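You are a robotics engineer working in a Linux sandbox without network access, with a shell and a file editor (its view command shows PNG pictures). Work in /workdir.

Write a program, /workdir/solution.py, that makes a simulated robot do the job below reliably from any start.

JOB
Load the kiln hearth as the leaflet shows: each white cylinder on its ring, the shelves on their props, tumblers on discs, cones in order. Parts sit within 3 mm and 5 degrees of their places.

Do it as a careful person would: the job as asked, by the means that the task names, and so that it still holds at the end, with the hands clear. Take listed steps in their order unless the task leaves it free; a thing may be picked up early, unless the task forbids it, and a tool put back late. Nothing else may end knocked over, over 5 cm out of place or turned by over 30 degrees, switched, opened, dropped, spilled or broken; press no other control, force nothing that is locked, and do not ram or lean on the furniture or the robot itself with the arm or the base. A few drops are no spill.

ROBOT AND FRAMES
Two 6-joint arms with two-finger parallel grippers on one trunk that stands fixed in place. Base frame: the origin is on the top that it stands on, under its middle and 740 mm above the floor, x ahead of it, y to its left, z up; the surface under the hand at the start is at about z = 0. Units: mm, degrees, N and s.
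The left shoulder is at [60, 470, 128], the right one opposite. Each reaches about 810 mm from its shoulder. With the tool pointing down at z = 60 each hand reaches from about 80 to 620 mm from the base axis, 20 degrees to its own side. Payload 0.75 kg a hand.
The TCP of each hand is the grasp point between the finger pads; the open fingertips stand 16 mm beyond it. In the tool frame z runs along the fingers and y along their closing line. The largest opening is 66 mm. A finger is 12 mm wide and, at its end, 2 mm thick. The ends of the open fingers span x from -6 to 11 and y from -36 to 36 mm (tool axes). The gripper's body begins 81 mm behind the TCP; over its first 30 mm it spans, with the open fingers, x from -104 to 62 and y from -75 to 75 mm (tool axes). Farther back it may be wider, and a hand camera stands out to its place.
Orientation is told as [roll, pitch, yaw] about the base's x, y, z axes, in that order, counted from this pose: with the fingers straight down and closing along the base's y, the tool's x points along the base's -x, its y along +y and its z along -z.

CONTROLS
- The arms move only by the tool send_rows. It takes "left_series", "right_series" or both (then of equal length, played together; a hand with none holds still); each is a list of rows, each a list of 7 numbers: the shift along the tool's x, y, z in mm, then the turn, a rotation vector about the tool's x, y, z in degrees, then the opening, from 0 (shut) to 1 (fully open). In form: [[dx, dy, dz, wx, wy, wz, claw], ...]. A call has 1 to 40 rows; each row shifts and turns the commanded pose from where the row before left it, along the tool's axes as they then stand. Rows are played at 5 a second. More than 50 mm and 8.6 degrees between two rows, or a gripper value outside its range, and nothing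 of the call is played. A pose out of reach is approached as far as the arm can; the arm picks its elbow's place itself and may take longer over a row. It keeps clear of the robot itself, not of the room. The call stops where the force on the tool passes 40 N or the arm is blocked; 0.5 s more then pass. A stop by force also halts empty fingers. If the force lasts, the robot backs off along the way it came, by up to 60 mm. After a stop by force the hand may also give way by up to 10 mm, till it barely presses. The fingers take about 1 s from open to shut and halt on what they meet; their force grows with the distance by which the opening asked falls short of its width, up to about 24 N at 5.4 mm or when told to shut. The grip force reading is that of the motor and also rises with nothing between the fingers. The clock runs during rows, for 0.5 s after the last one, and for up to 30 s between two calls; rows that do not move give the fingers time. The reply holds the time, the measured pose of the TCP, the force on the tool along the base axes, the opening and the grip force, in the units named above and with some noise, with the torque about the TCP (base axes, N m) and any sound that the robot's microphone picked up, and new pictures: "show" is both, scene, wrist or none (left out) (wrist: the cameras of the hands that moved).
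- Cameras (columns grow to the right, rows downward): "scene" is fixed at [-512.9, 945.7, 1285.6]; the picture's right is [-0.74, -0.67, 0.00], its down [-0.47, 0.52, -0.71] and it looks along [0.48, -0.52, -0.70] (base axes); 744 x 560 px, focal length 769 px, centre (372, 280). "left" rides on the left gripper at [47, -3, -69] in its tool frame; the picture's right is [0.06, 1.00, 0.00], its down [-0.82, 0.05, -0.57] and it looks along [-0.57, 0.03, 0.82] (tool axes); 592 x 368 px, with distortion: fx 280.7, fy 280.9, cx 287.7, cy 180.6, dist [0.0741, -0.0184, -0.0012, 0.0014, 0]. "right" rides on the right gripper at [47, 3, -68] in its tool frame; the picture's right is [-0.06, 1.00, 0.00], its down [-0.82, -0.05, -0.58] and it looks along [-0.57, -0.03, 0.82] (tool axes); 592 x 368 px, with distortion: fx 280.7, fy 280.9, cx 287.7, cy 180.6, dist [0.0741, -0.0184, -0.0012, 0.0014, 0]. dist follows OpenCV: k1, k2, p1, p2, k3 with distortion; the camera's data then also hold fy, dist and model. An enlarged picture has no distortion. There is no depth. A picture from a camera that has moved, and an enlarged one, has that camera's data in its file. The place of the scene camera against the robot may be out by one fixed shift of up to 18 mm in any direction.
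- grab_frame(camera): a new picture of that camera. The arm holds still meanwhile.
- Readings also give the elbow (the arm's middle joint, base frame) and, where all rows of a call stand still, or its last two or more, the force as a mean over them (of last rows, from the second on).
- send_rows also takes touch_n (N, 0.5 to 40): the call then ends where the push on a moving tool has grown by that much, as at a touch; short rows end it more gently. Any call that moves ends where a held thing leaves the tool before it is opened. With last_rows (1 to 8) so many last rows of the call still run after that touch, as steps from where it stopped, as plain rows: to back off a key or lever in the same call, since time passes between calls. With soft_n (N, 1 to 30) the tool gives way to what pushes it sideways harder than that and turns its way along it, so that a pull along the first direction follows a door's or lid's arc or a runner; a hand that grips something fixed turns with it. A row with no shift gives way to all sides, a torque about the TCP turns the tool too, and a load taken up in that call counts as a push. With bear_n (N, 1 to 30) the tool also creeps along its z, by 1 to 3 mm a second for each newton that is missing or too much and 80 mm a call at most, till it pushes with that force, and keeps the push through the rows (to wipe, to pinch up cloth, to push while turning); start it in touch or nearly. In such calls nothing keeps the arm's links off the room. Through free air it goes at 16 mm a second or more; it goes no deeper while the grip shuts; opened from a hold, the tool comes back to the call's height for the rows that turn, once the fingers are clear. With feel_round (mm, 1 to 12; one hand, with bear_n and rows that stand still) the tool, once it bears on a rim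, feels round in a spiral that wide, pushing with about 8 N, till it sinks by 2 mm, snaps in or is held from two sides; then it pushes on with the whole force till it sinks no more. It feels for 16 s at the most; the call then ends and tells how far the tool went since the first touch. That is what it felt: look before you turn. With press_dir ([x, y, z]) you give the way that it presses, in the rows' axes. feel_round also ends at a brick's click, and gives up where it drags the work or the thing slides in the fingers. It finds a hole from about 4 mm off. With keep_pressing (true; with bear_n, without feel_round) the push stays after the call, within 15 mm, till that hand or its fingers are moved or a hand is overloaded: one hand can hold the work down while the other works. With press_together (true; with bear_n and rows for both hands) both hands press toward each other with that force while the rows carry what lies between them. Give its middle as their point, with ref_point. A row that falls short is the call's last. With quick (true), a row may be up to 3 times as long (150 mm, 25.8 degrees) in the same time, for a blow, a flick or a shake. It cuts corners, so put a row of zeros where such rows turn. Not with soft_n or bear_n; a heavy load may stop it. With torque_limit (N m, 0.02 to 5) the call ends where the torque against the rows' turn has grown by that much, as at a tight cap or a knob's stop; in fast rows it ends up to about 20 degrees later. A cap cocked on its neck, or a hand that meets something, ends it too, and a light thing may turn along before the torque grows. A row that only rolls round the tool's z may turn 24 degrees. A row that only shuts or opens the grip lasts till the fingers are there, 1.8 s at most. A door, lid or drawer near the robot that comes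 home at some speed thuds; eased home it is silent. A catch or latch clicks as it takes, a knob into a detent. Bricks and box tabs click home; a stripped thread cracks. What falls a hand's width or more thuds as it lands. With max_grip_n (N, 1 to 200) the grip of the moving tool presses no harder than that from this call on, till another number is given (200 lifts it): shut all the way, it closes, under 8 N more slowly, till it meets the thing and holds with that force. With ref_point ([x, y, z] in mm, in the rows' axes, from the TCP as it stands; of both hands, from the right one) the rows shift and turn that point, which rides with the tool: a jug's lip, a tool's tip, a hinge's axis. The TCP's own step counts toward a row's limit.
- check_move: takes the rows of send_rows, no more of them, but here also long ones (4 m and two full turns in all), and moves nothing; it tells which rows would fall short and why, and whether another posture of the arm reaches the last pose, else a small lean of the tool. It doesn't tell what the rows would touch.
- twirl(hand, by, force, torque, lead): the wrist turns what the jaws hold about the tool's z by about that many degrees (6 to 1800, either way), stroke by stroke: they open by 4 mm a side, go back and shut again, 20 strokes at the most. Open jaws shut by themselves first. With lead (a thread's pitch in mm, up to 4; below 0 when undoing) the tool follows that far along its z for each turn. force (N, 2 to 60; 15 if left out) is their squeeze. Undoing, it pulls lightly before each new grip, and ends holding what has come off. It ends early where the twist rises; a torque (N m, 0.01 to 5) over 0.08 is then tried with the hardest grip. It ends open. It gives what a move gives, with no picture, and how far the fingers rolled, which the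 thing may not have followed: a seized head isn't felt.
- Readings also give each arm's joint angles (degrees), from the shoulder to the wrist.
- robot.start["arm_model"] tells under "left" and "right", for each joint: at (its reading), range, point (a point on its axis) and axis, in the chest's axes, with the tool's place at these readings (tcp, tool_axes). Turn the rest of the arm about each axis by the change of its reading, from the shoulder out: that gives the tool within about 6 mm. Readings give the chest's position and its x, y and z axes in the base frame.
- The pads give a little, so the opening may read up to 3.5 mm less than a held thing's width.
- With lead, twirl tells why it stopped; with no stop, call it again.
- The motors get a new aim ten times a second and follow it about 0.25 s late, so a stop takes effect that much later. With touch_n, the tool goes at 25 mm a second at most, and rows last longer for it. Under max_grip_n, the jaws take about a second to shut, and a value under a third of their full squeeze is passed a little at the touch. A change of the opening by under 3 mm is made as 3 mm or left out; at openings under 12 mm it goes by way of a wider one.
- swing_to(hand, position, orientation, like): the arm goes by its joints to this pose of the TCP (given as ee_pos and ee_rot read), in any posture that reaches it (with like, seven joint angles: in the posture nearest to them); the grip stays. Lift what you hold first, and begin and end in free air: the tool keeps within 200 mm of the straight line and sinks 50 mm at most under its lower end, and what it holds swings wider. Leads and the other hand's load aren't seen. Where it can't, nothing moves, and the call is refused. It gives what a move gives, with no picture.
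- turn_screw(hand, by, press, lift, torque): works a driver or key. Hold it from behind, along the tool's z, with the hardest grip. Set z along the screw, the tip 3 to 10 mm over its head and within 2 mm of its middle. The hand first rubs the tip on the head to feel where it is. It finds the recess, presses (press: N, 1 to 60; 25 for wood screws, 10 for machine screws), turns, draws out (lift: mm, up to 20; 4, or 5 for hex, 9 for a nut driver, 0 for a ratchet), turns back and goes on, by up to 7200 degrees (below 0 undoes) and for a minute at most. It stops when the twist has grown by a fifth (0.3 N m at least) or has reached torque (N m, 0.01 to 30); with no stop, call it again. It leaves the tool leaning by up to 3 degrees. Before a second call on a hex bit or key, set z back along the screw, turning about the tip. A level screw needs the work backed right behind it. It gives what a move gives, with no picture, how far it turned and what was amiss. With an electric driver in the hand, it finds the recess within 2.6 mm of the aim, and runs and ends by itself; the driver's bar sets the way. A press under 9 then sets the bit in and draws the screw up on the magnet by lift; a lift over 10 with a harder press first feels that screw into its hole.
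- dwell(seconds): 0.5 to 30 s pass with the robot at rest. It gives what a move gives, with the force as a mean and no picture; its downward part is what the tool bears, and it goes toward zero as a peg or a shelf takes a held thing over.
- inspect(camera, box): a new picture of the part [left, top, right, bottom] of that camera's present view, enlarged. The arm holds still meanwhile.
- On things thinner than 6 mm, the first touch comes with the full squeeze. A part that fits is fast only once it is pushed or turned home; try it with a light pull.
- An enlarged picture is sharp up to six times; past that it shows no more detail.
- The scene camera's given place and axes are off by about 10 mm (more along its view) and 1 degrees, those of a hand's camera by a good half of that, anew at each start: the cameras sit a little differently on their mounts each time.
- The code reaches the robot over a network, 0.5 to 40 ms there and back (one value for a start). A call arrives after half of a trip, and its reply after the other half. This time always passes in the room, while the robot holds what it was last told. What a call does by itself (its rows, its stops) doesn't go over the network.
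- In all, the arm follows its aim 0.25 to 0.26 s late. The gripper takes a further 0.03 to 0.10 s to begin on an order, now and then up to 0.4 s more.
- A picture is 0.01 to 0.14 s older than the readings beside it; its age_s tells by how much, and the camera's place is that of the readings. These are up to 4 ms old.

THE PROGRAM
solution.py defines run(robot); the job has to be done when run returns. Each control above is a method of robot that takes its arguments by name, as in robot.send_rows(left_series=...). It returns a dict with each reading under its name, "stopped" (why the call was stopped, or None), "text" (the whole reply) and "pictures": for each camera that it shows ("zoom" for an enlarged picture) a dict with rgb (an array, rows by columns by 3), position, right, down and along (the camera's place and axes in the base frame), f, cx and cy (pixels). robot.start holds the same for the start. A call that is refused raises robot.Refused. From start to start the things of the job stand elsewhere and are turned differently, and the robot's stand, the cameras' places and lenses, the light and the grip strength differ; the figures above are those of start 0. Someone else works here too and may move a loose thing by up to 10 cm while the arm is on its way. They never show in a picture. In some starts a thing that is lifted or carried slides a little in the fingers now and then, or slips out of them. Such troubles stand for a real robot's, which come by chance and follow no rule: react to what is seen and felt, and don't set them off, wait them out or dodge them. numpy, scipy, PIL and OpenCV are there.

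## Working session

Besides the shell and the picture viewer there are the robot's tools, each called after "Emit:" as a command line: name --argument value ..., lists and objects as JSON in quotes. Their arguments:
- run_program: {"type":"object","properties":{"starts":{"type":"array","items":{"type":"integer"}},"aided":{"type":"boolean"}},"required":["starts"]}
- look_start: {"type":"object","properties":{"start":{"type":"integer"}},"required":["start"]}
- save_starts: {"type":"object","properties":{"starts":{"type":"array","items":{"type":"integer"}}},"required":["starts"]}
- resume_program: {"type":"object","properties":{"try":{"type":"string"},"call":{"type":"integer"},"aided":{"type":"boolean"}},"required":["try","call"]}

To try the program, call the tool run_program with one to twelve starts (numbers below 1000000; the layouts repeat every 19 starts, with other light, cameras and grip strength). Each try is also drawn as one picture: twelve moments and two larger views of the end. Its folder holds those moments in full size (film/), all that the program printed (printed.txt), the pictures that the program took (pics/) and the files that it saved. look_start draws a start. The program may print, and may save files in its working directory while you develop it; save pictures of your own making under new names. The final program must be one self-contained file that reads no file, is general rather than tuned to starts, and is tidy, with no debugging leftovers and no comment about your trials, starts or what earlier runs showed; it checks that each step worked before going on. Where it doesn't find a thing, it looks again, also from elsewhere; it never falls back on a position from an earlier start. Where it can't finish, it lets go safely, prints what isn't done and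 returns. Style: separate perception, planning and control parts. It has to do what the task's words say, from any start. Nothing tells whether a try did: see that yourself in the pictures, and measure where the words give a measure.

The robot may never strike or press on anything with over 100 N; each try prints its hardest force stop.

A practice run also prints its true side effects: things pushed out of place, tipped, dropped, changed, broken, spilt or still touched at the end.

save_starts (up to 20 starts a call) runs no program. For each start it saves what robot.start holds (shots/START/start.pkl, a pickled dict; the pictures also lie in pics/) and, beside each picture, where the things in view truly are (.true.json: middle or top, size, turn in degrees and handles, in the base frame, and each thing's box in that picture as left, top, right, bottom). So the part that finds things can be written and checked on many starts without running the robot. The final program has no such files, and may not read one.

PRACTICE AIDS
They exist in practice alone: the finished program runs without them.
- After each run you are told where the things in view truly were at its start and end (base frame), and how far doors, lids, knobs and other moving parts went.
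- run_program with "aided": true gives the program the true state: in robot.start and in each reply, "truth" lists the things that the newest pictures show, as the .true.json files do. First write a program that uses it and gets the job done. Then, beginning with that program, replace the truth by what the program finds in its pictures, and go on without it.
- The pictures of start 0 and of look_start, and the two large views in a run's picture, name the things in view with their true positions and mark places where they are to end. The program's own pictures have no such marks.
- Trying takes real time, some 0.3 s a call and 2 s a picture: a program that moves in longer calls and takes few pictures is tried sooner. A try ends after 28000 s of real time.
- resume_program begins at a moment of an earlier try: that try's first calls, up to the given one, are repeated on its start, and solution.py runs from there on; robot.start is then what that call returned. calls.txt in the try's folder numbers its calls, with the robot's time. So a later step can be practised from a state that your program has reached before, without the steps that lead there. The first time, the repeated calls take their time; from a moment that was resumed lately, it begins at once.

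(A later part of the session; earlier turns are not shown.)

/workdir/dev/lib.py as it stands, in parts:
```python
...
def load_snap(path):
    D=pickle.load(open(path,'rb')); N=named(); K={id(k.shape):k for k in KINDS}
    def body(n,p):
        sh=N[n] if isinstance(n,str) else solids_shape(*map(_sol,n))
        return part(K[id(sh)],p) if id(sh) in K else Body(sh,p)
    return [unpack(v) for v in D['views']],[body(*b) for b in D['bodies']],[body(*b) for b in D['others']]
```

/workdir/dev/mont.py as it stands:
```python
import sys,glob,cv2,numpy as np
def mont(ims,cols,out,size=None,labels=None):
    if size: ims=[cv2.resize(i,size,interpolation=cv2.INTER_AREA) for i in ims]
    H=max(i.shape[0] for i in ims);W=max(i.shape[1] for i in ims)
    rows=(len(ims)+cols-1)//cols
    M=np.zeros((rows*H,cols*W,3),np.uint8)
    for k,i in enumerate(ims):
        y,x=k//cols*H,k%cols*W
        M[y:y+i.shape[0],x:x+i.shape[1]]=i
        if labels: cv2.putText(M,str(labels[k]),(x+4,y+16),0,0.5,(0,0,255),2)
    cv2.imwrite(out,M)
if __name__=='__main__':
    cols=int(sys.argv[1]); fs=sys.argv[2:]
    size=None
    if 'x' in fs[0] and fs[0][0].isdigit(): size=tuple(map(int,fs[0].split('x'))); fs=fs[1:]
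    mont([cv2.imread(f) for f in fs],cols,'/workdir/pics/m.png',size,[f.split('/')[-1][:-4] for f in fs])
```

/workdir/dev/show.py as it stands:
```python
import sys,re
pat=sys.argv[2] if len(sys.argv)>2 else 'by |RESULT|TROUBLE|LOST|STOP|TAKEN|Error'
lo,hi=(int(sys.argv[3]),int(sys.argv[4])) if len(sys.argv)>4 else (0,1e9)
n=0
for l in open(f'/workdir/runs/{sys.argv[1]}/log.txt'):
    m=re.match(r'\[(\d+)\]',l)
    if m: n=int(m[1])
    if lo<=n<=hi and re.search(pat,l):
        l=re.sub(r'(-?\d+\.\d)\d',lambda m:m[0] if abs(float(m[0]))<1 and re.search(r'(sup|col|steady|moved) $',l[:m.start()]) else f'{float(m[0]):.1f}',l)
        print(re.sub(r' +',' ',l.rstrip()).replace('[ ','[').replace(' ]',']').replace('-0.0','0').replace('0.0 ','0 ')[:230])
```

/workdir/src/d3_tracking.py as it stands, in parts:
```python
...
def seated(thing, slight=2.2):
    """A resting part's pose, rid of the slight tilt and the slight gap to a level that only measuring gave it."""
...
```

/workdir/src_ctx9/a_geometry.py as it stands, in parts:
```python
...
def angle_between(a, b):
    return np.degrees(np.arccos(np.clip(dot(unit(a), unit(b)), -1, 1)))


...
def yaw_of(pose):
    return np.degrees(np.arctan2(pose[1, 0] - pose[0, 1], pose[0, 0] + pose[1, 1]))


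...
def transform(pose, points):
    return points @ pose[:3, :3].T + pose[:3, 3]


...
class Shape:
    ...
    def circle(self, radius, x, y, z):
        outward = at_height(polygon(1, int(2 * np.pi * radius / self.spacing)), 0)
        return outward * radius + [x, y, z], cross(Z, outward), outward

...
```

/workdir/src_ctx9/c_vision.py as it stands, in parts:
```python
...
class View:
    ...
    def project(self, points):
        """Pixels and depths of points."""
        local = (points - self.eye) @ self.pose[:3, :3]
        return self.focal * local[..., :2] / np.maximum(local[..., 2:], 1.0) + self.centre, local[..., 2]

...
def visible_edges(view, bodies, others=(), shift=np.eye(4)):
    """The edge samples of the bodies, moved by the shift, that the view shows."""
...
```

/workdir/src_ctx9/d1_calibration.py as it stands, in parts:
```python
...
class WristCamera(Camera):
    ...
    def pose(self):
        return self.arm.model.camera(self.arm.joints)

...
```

```bash
cd /workdir; sed -n 125,216p src/e2_grasps.py; python dev/show.py 030_start66 '.' 986 1130 | cut -c1-170 | grep -v settled
```

```text
        tool = make_pose(rotation, contact - rotation @ [1.5, 0, FINGERTIP - depth])
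        if floor is not None and approach[2] < 0:
            tool[2, 3] += max(0.0, floor - transform(tool, FINGER.solids[0].corners)[:, 2].min())
        if floor is None or approach[2] < -0.5:
            yield tool, width, contact, cost, FIRM


def cone_fans():
    """Across a face and the opposite edge.

    A lying cone's faces slope too much to lift it by; a gentle grip on them can only slide it. It is lifted from end
    to end or, where it overhangs a step, by the two edges of the face that it lies on.
    """
    def radius(z):
        return np.interp(z, (-30, 30), CONE_RADII)

    def from_lying(z, closing, width, floor, force):
        return [(inverse(lying) @ tool, width, z * Z, 6.0, force)
                for tool, *_ in grasp_fan(transform(lying, z * Z) * [1, 1, 0], closing, width, depth=0.0, floor=floor)]

    lying, fans = YELLOW.resting(YELLOW.rests[1], 0, 0, 0, 0), []
    for side in (1, -1):
        fans += [grasp_fan(np.array([radius(z) / 4, 0, z]), side * X, 1.5 * radius(z), cost) for z, cost in ((6, 0), (16, 1))]
        fans += [grasp_fan(np.array([-radius(z) / 2, 0, z]), side * Y, 3 ** 0.5 * radius(z), cost, depth=4.5)
                 for z, cost in ((9, 5), (15, 6))]
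        fans += [from_lying(0, side * X, 60.0, 1.3, FIRM), from_lying(-8, side * Y, 3 ** 0.5 * radius(-8) - 2, 1.8, GENTLE)]
    return fans


def grasps_of(kind):
    width, length, height = np.ptp(kind.shape.corners, axis=0)
    if kind is DISC:
        fans = [grasp_fan(-1.5 * Z, Y, width, depth=3.0, floor=-2.4)]
    elif kind is SHELF:
        fans = [grasp_fan(0 * Z, X, width, depth=8.0, floor=-9.0)]
    elif kind is PLAQUE:
        fans = [grasp_fan(y * Y, side * X, width, abs(y) / 12, depth=5.0) for y in (0, 15, -15) for side in (1, -1)]
        fans += [grasp_fan(Z, side * X, width, 0.2, depth=3.0, floor=-4.0) for side in (1, -1)]
    elif kind is PROP:
        fans = [grasp_fan(z * Z, axis, size, cost + extra) for z, cost in ((24, 0.0), (30, 0.8), (12, 0.5), (0, 1.0))
                for axis, size, extra in ((Y, length, 0.0), (X, width, 0.5))]
    elif kind is TILE:
        fans = [grasp_fan(z * Z, axis, size, cost + extra) for z, cost in ((2, 0.0), (8, 0.7), (-12, 1.5))
                for axis, size, extra in ((X, 7.0, 0.0), (Y, length, 2.0))]
    elif kind in CONES:
        fans = cone_fans()
    else:
        fans = [grasp_fan(z * Z, Y, width, cost)
                for z, cost in ((height / 2 - 13, 0.0), (height / 2 - 7, 0.8), (0, 0.8), (13 - height / 2, 1.5))]
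    grasps = Grasps(*(np.array(column, float) for column in zip(*itertools.chain(*fans))))
    backs = hand_points(grasps.widths)[:, hand_points([0])[0, :, 2] < -45]
    return grasps[Body(kind.shape, np.eye(4)).distance(transform_each(grasps.tools, backs)).min(1) > 3]


GRASPS = {kind: grasps_of(kind) for kind in KINDS}


def leeway(joints):
    """The joints' room; that of a nearly straight elbow counts for less, as it yields little reach."""
    return np.fmin(joint_room(joints), 0.4 * (joints[:, 2] - USABLE_JOINTS[0, 2]))


def station_costs(model, kind, poses, grasps, relief, start=None):
    """The cost of each grasp (columns) on the part at each pose (rows), and its best tool pose among the symmetries."""
    turned = poses[:, None] @ kind.symmetries
    approaches = turned[..., 2, :3] @ grasps.tools[:, :3, 2].T
    slopes = np.degrees(np.arcsin(np.clip(np.abs(turned[..., 2, :3] @ grasps.tools[:, :3, 1].T), 0, 1)))
    station, symmetry, grasp = np.nonzero((approaches < -np.cos(np.radians(STEEPEST))) & (slopes < 32))
    tools = turned[station, symmetry] @ grasps.tools[grasp]
    joints = model.rough_joints(tools)
    reach = np.minimum(leeway(joints), leeway(model.rough_joints(shifted(tools, HOVER * Z))))
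    station, symmetry, grasp, tools, joints, reach = (a[reach > 1.5] for a in (station, symmetry, grasp, tools, joints, reach))
    levers = np.einsum("kij,kj->ki", turned[station, symmetry, :3, :3], grasps.contacts[grasp] - kind.mass_centre)
    costs = ((angle_between(tools[:, :3, 2], -Z) / 32) ** 2 + (slopes[station, symmetry, grasp] / 12) ** 2
             + (angle_between(tools[:, :3, :3] @ model.mount[:3, 2], -Z) / 62) ** 4 + (7 / reach) ** 2
             + dot(levers[:, :2], levers[:, :2]) / 16 ** 2 + (np.minimum(levers[:, 2], 0) / 10) ** 2)
    if start is not None:
        costs += travel(start, joints) / 250
    rooms = np.zeros(len(costs))
    for opening in np.unique(grasps.openings[grasp]):
        same = grasps.openings[grasp] == opening
        rooms[same] = relief.room(tools[same], hand_points([opening])[0])
    roomy = rooms > TIGHTEST
    frames = model.frames(joints[roomy])
    for index, points in LINK_POINTS.items():
        rooms[roomy] = np.minimum(rooms[roomy], relief.room(frames[:, index], points))
    costs += np.where(rooms > TIGHTEST, (5.5 / np.maximum(rooms, TIGHTEST)) ** 2, np.inf)
    least = np.full((len(poses), len(grasps.costs)), np.inf)
    best = np.zeros((*least.shape, 4, 4))
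    order = np.argsort(-costs)
    least[station[order], grasp[order]], best[station[order], grasp[order]] = costs[order], tools[order]
    return least, best
[986] drift [0.2 -0.4 0.6 0.3 0.2 0.4] sup 0.66 ev 394 scene [0.4 0.2 -0.8] 0.6/939
[986] plaque [-0.2 -0.1 0 0 0. -0.4] 0.7/164
[986] sight [0.5 0.1 1. 0.1 0 -0.2] sup 0.86 ev 129
[986] RESULT yellow cone 0.6 mm 0.1 deg
[986] CHECKPOINT t=1049 cpu=181 mem=525
[986] pink cone: pink cone at [456.9 -535.7 30.5] by right tilt 6 skew 0 cost 1.7 final True to [314.2 -13.6 160.9]
[988] sight [-0.1 2.0 -0. 0.7 -0.2 -3.5] sup 0.75 ev 59
[990] sight [0.1 0. 0.1 0 0 -0.4] sup 0.79 ev 59
[993] sight [0.1 0.6 0.2 0 -0.1 -0.4] sup 0.78 ev 59
[996] at grasp [-0.7 0.5 0.2 0.1 0.1 0]
[997] gap 9.2 of 9.8 [-0.4 0.5 0.6 0.1 0.1 0]
[998] closed [-0.3 -0.4 -0.1 0.3 0.1 -0.4] sup 0.69 ev 29
[1000] held steady 0.67/29 moved 0.68/29 [0.1 0.1 -0.2 0.1 -0.1 -0.3]
[1002] held steady 0.63/27 moved 0.69/30 [0.2 0.1 -0.4 0.2 0 0.2]
[1005] drift [-0.7 1.1 0.6 -0.1 -0.2 -0.1] sup 0.50 ev 293 scene [-0.3 1.0 0.4] 0.6/744
[1005] plaque [0 1.1 0 -0. 0. -0.2] 0.6/81
[1005] held steady 0.63/27 moved 0.65/29 [0.4 0.1 -0.3 0.1 0.5 0.4]
[1005] afar [0 0. 0.2 -0.2 0.1 -0.2] 0.3/16
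[1009] drift [0.4 0.6 0.2 -0.1 0.2 -0.2] sup 0.59 ev 285 scene [0.3 0.3 -0.6] 0.7/889
[1009] plaque [0.1 -0.1 0 0. 0. 0.1] 0.7/84
[1009] held steady 0.67/29 moved 0.74/32 [-0.2 0 0 0.4 -0.5 0.6]
[1009] afar [0.3 0.5 0.5 0.4 -0.1 -0.1] 0.2/12
[1013] drift [-0.1 0 0.1 0 0 -0.1] sup 0.58 ev 266 scene [0.3 0.3 -0.6] 0.7/885
[1013] plaque [0 -0.3 0 0. 0. -0.1] 0.7/86
[1013] held steady 0.65/28 moved 0.73/31 [-0.1 0 -0.4 0.3 -0.4 1.0]
[1013] afar [0.1 0.2 0.2 0.2 -0.1 -0.1] 0.2/12
[1021] lowered [0.5 0.1 11.6] [0.3 -0.2 8.7 0.4 -0.2 -0.2] [-1.1 -0.9 2.]
[1024] lowered [0 -0.5 11.7] [-0.1 0 8.2 0.4 -0.2 -0.1] [-0.2 -1.2 5.3]
[1032] lowered [-0.1 0.3 10.9] [0.8 1.0 8.4 0.5 -0.3 0] [-4.4 -5.7 -3.3]
[1035] drift [0.7 2.1 -0.7 -0.2 0 -0.2] sup 0.45 ev 197 scene [0.7 -0.2 -0.7] 0.6/782
[1035] plaque [0.3 0 0 0 0. 0.7] 0.8/90
[1035] held steady 0.45/19 moved 0.72/31 [0.2 0.1 -0.8 0.7 -1.1 1.2] TAKEN
[1035] afar [0.1 0.3 0. 0.5 -0.1 0] 0.1/5
[1035] at goal [-0.4 -0.9 9.8 -0.5 0.7 -1.6]
[1038] held steady 0.69/31 moved 0.71/33 [0.5 0 -0.5 -0.1 0.2 0.8]
[1041] drift [0.1 0.8 0.1 -0.5 0. 0.2] sup 0.46 ev 242 scene [0.6 0.2 -0.4] 0.6/711
[1041] plaque [0 0.1 0. 0. 0. -0.6] 0.6/88
[1041] held steady 0.69/31 moved 0.70/31 [0.3 0. -0.5 0 -0.1 0.8]
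[1041] afar [0 0 0.1 -0.1 0 0.0] 0.1/6
[1045] drift [-0.2 0 -0.1 0.1 0 0] sup 0.48 ev 222 scene [0.7 -0.1 -0.7] 0.6/770
[1045] plaque [-0.1 0.1 0 0. 0. -0.5] 0.7/90
[1045] held steady 0.67/30 moved 0.71/32 [1.8 0.3 -0.6 -0.4 2.7 1.1]
[1045] afar [-0.1 -0.1 -0.2 0 -0. 0] 0.1/6
[1049] drift [0.2 0.1 0 -0.1 0 0.2] sup 0.49 ev 223 scene [0.8 -0.2 -0.8] 0.6/774
[1049] plaque [0 0.1 0 0. 0. -0.2] 0.7/89
[1049] held steady 0.67/30 moved 0.72/31 [0 -0.1 -0.6 0.2 -0.9 0.8]
[1049] afar [0 0 -0.1 0.1 0 0.0] 0.1/7
[1057] lowered [-0.6 -0.1 12.0] [0.1 0.8 10.3 0.2 -0.2 -0.1] [7.3 10.9 9.3]
[1062] lowered [-0.2 0.4 12.2] [-0.1 1.2 9.9 0.6 -0.1 0] [5.2 6.7 7.2]
[1067] lowered [0.2 0.4 12.1] [0 0.9 9.8 0.6 -0.2 -0.1] [-0.9 -2.1 2.1]
[1070] drift [0. 0. 0. 0. 0. 0.] sup 0.41 ev 166 scene [0.7 -0.1 -0.8] 0.6/712
[1070] plaque [1.1 2.0 0 0. 0. 0.0] 0.6/72
[1070] held steady 0.55/25 moved 0.71/32 [-0.2 0 -0.3 0.6 -1.0 0.5]
[1070] afar [0 0.1 -0.1 0.1 0 0] 0.1/6
[1070] at goal [-0.9 -1.2 9.6 0.5 -0.2 -0.2]
[1074] drift [0.2 -0.6 -0.2 0 0.1 -0.1] sup 0.46 ev 266 scene [0.7 0.3 -0.4] 0.5/693
[1074] plaque [0.2 -0.1 0 0. 0. 0.6] 0.6/81
[1074] held steady 0.51/23 moved 0.68/31 [0 -0.1 -0.3 0.7 -0.7 0.2]
[1074] afar [-0.1 0.2 -0.8 0.4 0.1 0.1] 0.2/10
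[1078] drift [0. 0. 0. 0. 0. 0.] sup 0.44 ev 199 scene [0.9 -0.3 -0.9] 0.6/781
[1078] plaque [-0.3 0.6 0 0. 0. -0.5] 0.7/82
[1078] held steady 0.49/22 moved 0.71/31 [0.2 0.1 -0.2 0.6 -0.7 0.3] TAKEN
[1078] afar [0 0 0 0.1 0 0.0] 0.1/6
[1082] drift [0. 0. 0. 0. 0. 0.] sup 0.40 ev 170 scene [0.9 -0.3 -0.9] 0.6/759
[1082] plaque [0.1 0.3 0 0. 0. 0] 0.6/77
[1082] held steady 0.68/31 moved 0.72/31 [-0.2 0 -0.1 0.1 0 0.]
[1082] afar [-0.3 -0.3 -0.1 0 -0. -0.1] 0.2/8
[1087] lowered [-0.1 0 12.] [-0.3 -0.4 10.7 0.2 -0.1 0] [-4.1 -6.8 -4.2]
[1090] lowered [-0.2 0.3 12.1] [-0.3 0.3 10.4 0.7 -0.3 0.2] [2.3 3.2 4.2]
[1094] lowered [-0.4 -0.3 11.7] [0.4 1.0 10.4 0.5 -0.2 -0.1] [-2.8 -5.3 -2.4]
[1097] drift [0. 0. 0. 0. 0. 0.] sup 0.35 ev 139 scene [0.7 -0.1 -0.7] 0.5/672
[1097] plaque [1.2 2.7 0 0. 0. -0.1] 0.6/73
[1097] held steady 0.67/30 moved 0.72/32 [-0.3 -0.1 -0.1 0.3 -0.4 0.3]
[1097] afar [-0.3 -0.3 0 -0.1 0 0] 0.1/7
[1097] at goal [-0.2 -1.6 10.2 0.5 -0.2 0.0]
[1100] held steady 0.48/22 moved 0.64/33 [0.1 -0.5 -3.1 0 -2.9 7.4] TAKEN
[1103] drift [0.3 -2.2 -0.8 0.2 0.3 -0.3] sup 0.48 ev 265 scene [0.8 0.2 -0.4] 0.5/637
[1103] plaque [0.1 1.5 0 0. 0. 0.3] 0.5/71
[1103] held steady 0.65/33 moved 0.59/38 [-1.9 -0.8 -3.0 -1.0 -2.2 6.7]
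[1103] afar [0.4 0.8 0.7 0.6 -0.1 -0.1] 0.3/15
[1107] drift [0.1 0.2 -0.3 -0. 0.2 0] sup 0.46 ev 212 scene [0.9 -0.1 -0.8] 0.6/748
[1107] plaque [0 0 0 0. -0. 0.2] 0.6/84
[1107] held steady 0.67/33 moved 0.69/33 [0.4 0.1 -0.4 0.1 -0.4 -0.8]
[1107] afar [0.1 0.5 0.3 0.7 0 0] 0.2/10
[1111] drift [0.2 0.1 0.9 -0.2 0.3 -0.1] sup 0.47 ev 206 scene [0.8 -0.1 -0.7] 0.6/764
[1111] plaque [0 -0.1 0. 0. 0. 0] 0.7/84
[1111] held steady 0.68/34 moved 0.70/33 [0.8 0.2 -0.3 0.1 0.1 -0.8]
[1111] afar [0.1 0.6 0.3 0.7 0 0] 0.2/11
[1120] lowered [0.7 0.6 13.6] [0.3 -0.1 13.3 0.7 -0.3 -0.1] [4. 6.2 8.1]
[1129] lowered [0.4 0.4 13.3] [-0.1 -1.4 13.6 0.3 -0.3 -0.1] [-6.3 -9.2 0.]
```

```bash
cd /workdir/dev; cat > v3.py <<'EOF'
"""v3 run n... : at each call n, the held view with cone+plaque overlay and the scene zoom"""
from lib import *
from mont import mont
import sys,glob
run=glob.glob(f'/workdir/runs/{sys.argv[1]}*')[0]; ims=[]
def crop(v,pts,bodies,others,size=400,pad=0.6):
    u=v.project(pts)[0]; c=(u.min(0)+u.max(0))/2; h=np.ptp(u,axis=0).max()*pad; k=size/(2*h)
    A=np.array([[k,0,size/2-k*c[0]],[0,k,size/2-k*c[1]]])
    im=cv2.warpAffine(v.rgb[:,:,::-1],A,(size,size),flags=cv2.INTER_CUBIC); raw=im.copy()
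    for b,col in zip(bodies,[(0,0,255),(255,0,0)]):
        for q in v.project(visible_edges(v,[b],[o for o in others+bodies if o is not b]).points)[0]:
            q=A@[*q,1]; cv2.circle(im,(int(q[0]*16),int(q[1]*16)),18,col,-1,cv2.LINE_AA,4)
    return [raw,im]
if __name__=='__main__':
  for n in sys.argv[2:]:
    V,B,O=load_snap(f'{run}/snap/{int(n):04d}_held.pkl'); V2,_,_=load_snap(f'{run}/snap/{int(n):04d}_drift.pkl')
    pl=[o for o in O if getattr(o,'kind',None) is PLAQUE][0]; O=[o for o in O if o is not pl and np.linalg.norm(o.position-pl.position)<100]
    ims+=crop(V[0],B[0].corners,[B[0],pl],O,pad=0.8)+crop(V2[1],B[0].corners,[B[0],pl],O,pad=0.7)
  mont(ims,4,'/workdir/pics/m.png')
EOF
python v3.py 030_start66 1013 1035 1070 1111
```

```text
(no output)
```

View /workdir/pics/m.png

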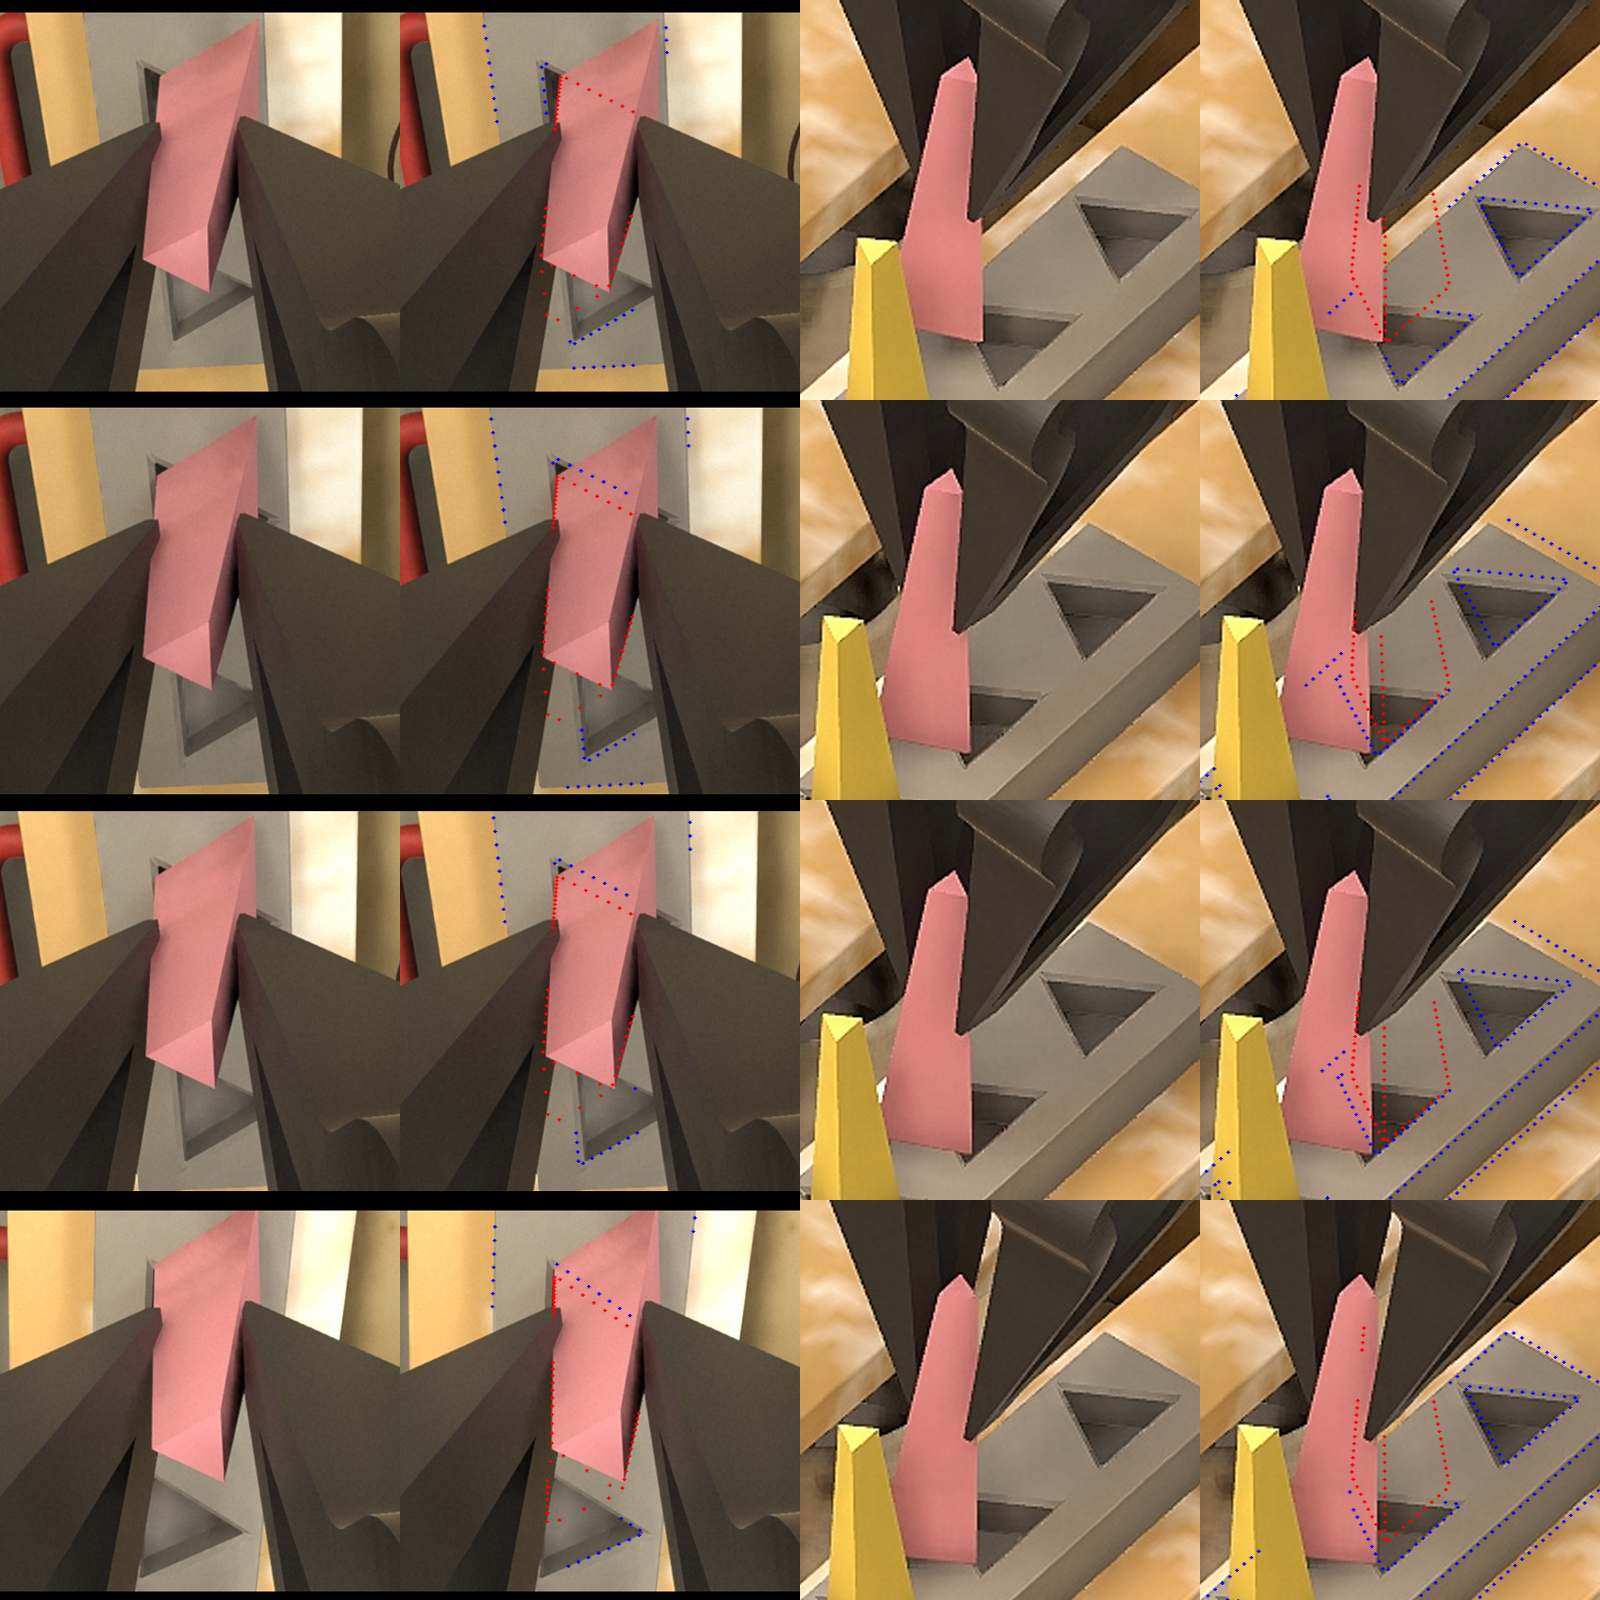

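```bash
cd /workdir/dev; python show.py 030_start66 'found|FAULT' 0 300 | cut -c1-150; cat > v4.py <<'EOF'
from v3 import *
ims=[]
for n in sys.argv[2:]:
    f=glob.glob(f'{run}/snap/{int(n.split("_")[0]):04d}_{n.split("_")[1] if "_" in n else ""}*.pkl')[0]
    V,B,O=load_snap(f); print(n,B[0].position,angle_between(B[0].pose[:3,2],Z),yaw_of(B[0].pose))
    for v in V: ims+=crop(v,B[0].corners,[B[0]],O,pad=0.8)
mont(ims,4,'/workdir/pics/m.png')
EOF
python v4.py 030_start66 988 990 993 998 1000 1002
```

```text
[122] found shelf [369.8 228.6 22.3] tilt 1 sup 0.86 col 0.76
[122] found blue tumbler [388.2 -358.0 36.0] tilt 0 sup 0.84 col 0.87
[122] found tile [387.9 -442.6 47.4] tilt 1 sup 0.75 col 0.90
[122] found shelf [457.4 230.3 23.0] tilt 2 sup 0.72 col 0.72
[122] found purple cone [192.2 -274.6 30.9] tilt 0 sup 0.80 col 0.92
[122] found green tumbler [569.4 -327.9 26.6] tilt 0 sup 0.82 col 0.91
[122] found disc [118.4 -300.4 4.2] tilt 1 sup 0.76 col 0.99
[122] found yellow cone [466.6 -457.3 41.9] tilt 0 sup 0.67 col 0.94
[122] found disc [311.4 -359.0 13.5] tilt 1 sup 0.70 col 0.95
[122] found pink cone [453.8 -530.4 34.7] tilt 6 sup 0.67 col 0.95
[122] found prop [271.2 139.3 46.4] tilt 0 sup 0.80 col 0.97
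[122] found prop [169.1 61.1 37.6] tilt 1 sup 0.82 col 0.96
[122] found medium cylinder [306.3 -285.4 36.8] tilt 0 sup 0.90 col 0.91
[122] found narrow cylinder [452.5 -306.1 40.1] tilt 0 sup 0.89 col 0.92
[122] found wide cylinder [378.9 -518.0 29.0] tilt 10 sup 0.77 col 0.93
[122] found prop [154.0 323.1 38.8] tilt 1 sup 0.75 col 0.87
[122] found prop [293.3 268.5 44.8] tilt 1 sup 0.74 col 0.91
[122] found plaque [259.3 -577.0 6.2] tilt 1 sup 0.60 col 0.99
[214] found plaque [258.9 -575.0 9.7] tilt 2 sup 0.68 col 0.99
988 [ 456.76 -533.72   30.47] 6.064382251598329 56.05337429044846
990 [ 456.91 -533.72   30.49] 6.108995610178693 55.64148124594639
993 [ 457.02 -533.12   30.58] 6.1294841384437575 55.24036411503335
998 [ 457.11 -533.53   30.5 ] 6.103236143480351 55.67575022400305
1000 [ 457.63 -533.8    86.37] 6.273783342295754 55.64342636487241
1002 [315.68 -16.35 222.72] 0.5799582584103111 -1.9219643928626273
```

View /workdir/pics/m.png

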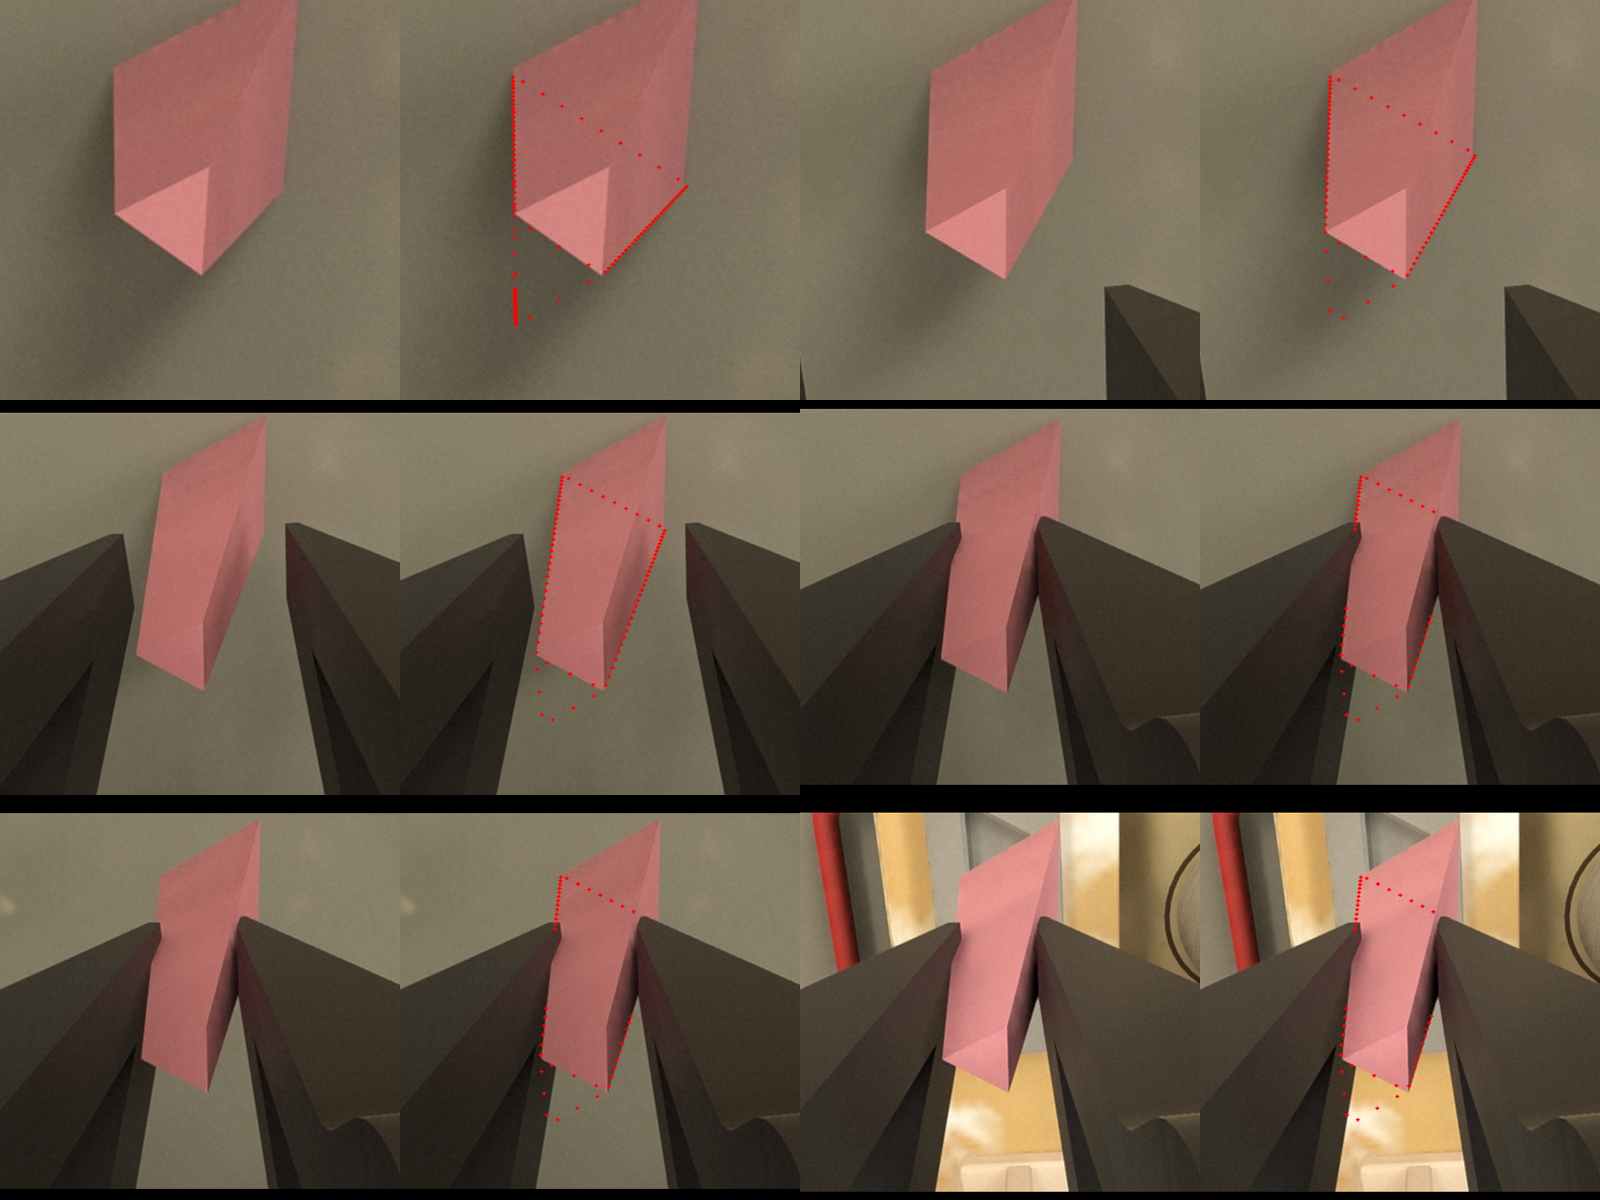

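```bash
cd /workdir; python dev/show.py 030_start65 'plaque|lowered|at goal|RESULT' 925 1120 | cut -c1-150 | head -60;  python dev/show.py 030_start65 '.' 1117 1180 | cut -c1-150
```

```text
[927] RESULT tile 2.7 mm 1.0 deg
[948] plaque [-0.3 0.4 0 -0. -0. 0.8] 0.7/56
[952] plaque [0 0 -0. 0. -0. 0] 0.7/37
[956] plaque [0.1 -0. 0 -0. -0. -0.3] 0.7/37
[964] lowered [-0.5 -0.2 11.2] [-0.9 0.7 1.6 0.8 0.2 0] [2.9 5.7 3.6]
[967] plaque [-0.1 -0.1 0 0. 0. 0.0] 0.7/38
[967] at goal [-0.7 1.5 2.5 0.9 1.7 -1.5]
[972] plaque [0 0 -0. 0. 0. 0.0] 0.7/210
[972] RESULT yellow cone 1.4 mm 1.4 deg
[991] plaque [0.4 0.1 0 0. -0. 0.] 0.5/44
[995] plaque [0 -0.2 0 -0. -0. 0] 0.7/57
[999] plaque [-0.1 -0.1 0 -0. -0. 0] 0.7/57
[1010] lowered [-0.2 0.4 13.0] [-0.6 0.7 2.8 0.2 -0.2 0.1] [-6.1 -10.4 -6.]
[1013] plaque [-0.1 0 0 -0. -0. -0.3] 0.7/66
[1013] at goal [-1.0 0.6 3.0 -1.2 0.1 0.1]
[1018] plaque [0.1 0 -0. 0. 0. 0.4] 0.7/182
[1018] RESULT pink cone 1.6 mm 0.6 deg
[1041] plaque [0.1 -1.0 0 0. -0. -0.2] 0.6/69
[1045] plaque [-0.1 -0. 0 0. -0. -0.1] 0.7/71
[1049] plaque [0 0.1 -0. -0. -0. 0.0] 0.6/48
[1061] lowered [0.1 0.2 9.4] [0.7 0.6 2.8 0.5 -0.4 0.1] [0.8 1.9 -0.1]
[1064] plaque [-0.2 0. 0 -0. 0. -0.4] 0.6/47
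[1064] at goal [0.3 0.9 4.0 -1.9 0.1 -0.3]
[1068] plaque [0.1 -0.1 0 0. -0. 0.2] 0.7/72
[1072] plaque [0 0.1 0 0. -0. -0.1] 0.7/64
[1076] plaque [-0.1 0 0. 0. -0. 0.0] 0.7/58
[1084] lowered [0.1 0.8 12.] [0.9 0.8 2.7 0.4 -0.2 0.2] [-1.5 -5.6 -1.3]
[1087] plaque [0.1 0 -0. -0. 0. -0.2] 0.7/52
[1087] at goal [1.0 0.4 3.3 -0.5 0.7 0.2]
[1092] plaque [0 0 0 0. 0. -0.] 0.6/123
[1092] RESULT purple cone 1.2 mm 0.8 deg
[1105] check plaque 1.6 sup 0.83/254
[1117] check plaque 1.6 sup 0.78/376
[1117] FAULT plaque 1.6
[1117] plaque: plaque at [311.5 68.1 133.] by left tilt 0 skew 0 cost 2.7 final True to [309.5 71.4 133.]
[1117] check plaque 1.6 sup 0.78/376
[1117] FAULT plaque 1.6
[1117] CHECKPOINT t=1244 cpu=123 mem=418
[1117] plaque: plaque at [311.5 68.1 133.] by left tilt 0 skew 0 cost 2.7 final True to [309.5 71.4 133.]
[1119] sight [0.5 0.3 -1.2 0. 0 0] sup 0.79 ev 109
[1121] sight [0.1 -0.3 -0.3 0 0. 0] sup 0.80 ev 116
[1122] settled after 1 [-0.1 0.1 -0.8 -0.1 0.1 0.1]
[1124] sight [0.1 -0.4 0.7 -0.1 0. -0.1] sup 0.87 ev 101
[1127] settled after 3 [0.6 -0.6 -1.0 0.1 0 0.1]
[1128] at grasp [-0.1 0.3 2.1 0 0.1 0.1]
[1129] gap 29.2 of 30 [0.1 0.2 2.3 0 0.1 0.1]
[1130] closed [0.1 -0.1 -0. 0.1 -0.3 0] sup 0.87 ev 79
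[1133] drift [0.9 0.1 0.3 0.1 0.1 -0.2] sup 0.58 ev 293 scene [0.1 0 0.2] 0.7/372
[1133] held steady 0.77/79 moved 0.77/79 [0 0 0 0.2 -0.1 0.0]
[1133] afar [0. 0. 0. 0. 0. 0.] 0.0/0
[1139] settled after 5 [0.2 -0.4 -0.3 -0.1 0 0.1]
[1140] lowered [0.2 -0.5 2.5] [-0.3 0.8 -0.1 0.2 0 0] [-1.7 2.1 -3.5]
[1145] settled after 4 [-0.2 -0.1 -0.7 -0.1 0.1 0.1]
[1146] lowered [-0.2 -0.1 2.1] [-0.4 0.6 0.9 0 0.1 0.1] [-5.6 7.1 -5.3]
[1151] drift [-0.1 -0.3 0.9 0.1 0.2 0.2] sup 0.60 ev 706 scene [0. 0.4 0.7] 0.7/446
[1151] sight [-0.2 1.2 -1.6 0 0. -0.1] sup 0.70 ev 117
[1151] RESULT plaque 2.7 mm 0.1 deg
[1151] CHECKPOINT t=1281 cpu=125 mem=418
[1151] plaque: plaque at [309.3 72.6 133.] by left tilt 0 skew 0 cost 2.3 final True to [309.5 71.4 133.]
[1153] sight [0.3 0 -1. -0. 0. 0] sup 0.71 ev 121
[1155] sight [0.2 -0.4 -0.3 0 0. 0.1] sup 0.70 ev 114
[1158] settled after 3 [-0.3 1.0 -1.0 0.2 0.1 0]
[1160] sight [0.2 -0.2 0.5 -0.1 0 -0.1] sup 0.68 ev 96
[1161] settled after 1 [-0.5 0.7 0.4 0 -0.1 0.1]
[1162] at grasp [-0.1 0.2 -0.3 0 -0.1 0.1]
[1163] gap 29.6 of 30 [-0.1 0.4 -0.3 0 -0.1 0.1]
[1164] closed [0.1 -0.1 0.1 0.1 -0.3 0] sup 0.65 ev 76
[1167] drift [1.2 0.4 1.2 -0.4 0.4 0.0] sup 0.62 ev 304 scene [0.1 0.1 0.4] 0.7/370
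[1167] held steady 0.59/65 moved 0.59/66 [0 0 0.1 0.1 -0.1 -0.]
[1167] afar [0. 0. 0. 0. 0. 0.] 0.0/0
[1172] settled after 4 [-0.1 0 -0.4 0.2 -0.1 0.1]
[1173] lowered [-0.1 0.1 2.4] [0.6 0.1 -0.7 0 -0.1 0.1] [-0.3 0.8 -3.1]
[1178] drift [-1.3 -1.2 1.6 0.4 -0.1 0.3] sup 0.62 ev 625 scene [0 0.3 0.6] 0.7/440
[1178] sight [1.5 1.2 -2.5 0 0 -0.1] sup 0.75 ev 114
[1178] RESULT plaque 2.6 mm 0.1 deg
[1178] CHECKPOINT t=1307 cpu=126 mem=418
[1178] plaque: plaque at [310.9 72.5 133.] by left tilt 0 skew 0 cost 2.3 final True to [309.5 71.4 133.]
[1180] sight [0.1 -0.4 -1.0 -0. 0. 0.2] sup 0.77 ev 119
```

```bash
cd /workdir/dev; cat > v5.py <<'EOF'
from v3 import *
import re
ims=[]
for run in sys.argv[1:]:
    d=glob.glob(f'/workdir/runs/{run}*')[0]
    n=[int(re.match(r'\[(\d+)',l)[1]) for l in open(d+'/log.txt') if 'RESULT plaque' in l][0]
    V,B,O=load_snap(f'{d}/snap/{n:04d}_sight.pkl'); t=B[0]; t.pose=seated(t)
    for v in V: ims+=crop(v,transform(t.pose,np.array([[-15,-20,7],[15,50,7],[15,-20,-7],[-15,50,-7]])),[t],O,size=500,pad=0.55)
mont(ims,4,'/workdir/pics/m.png')
EOF
python v5.py 030_start65 030_start66 030_start71
```

```text
(no output)
```

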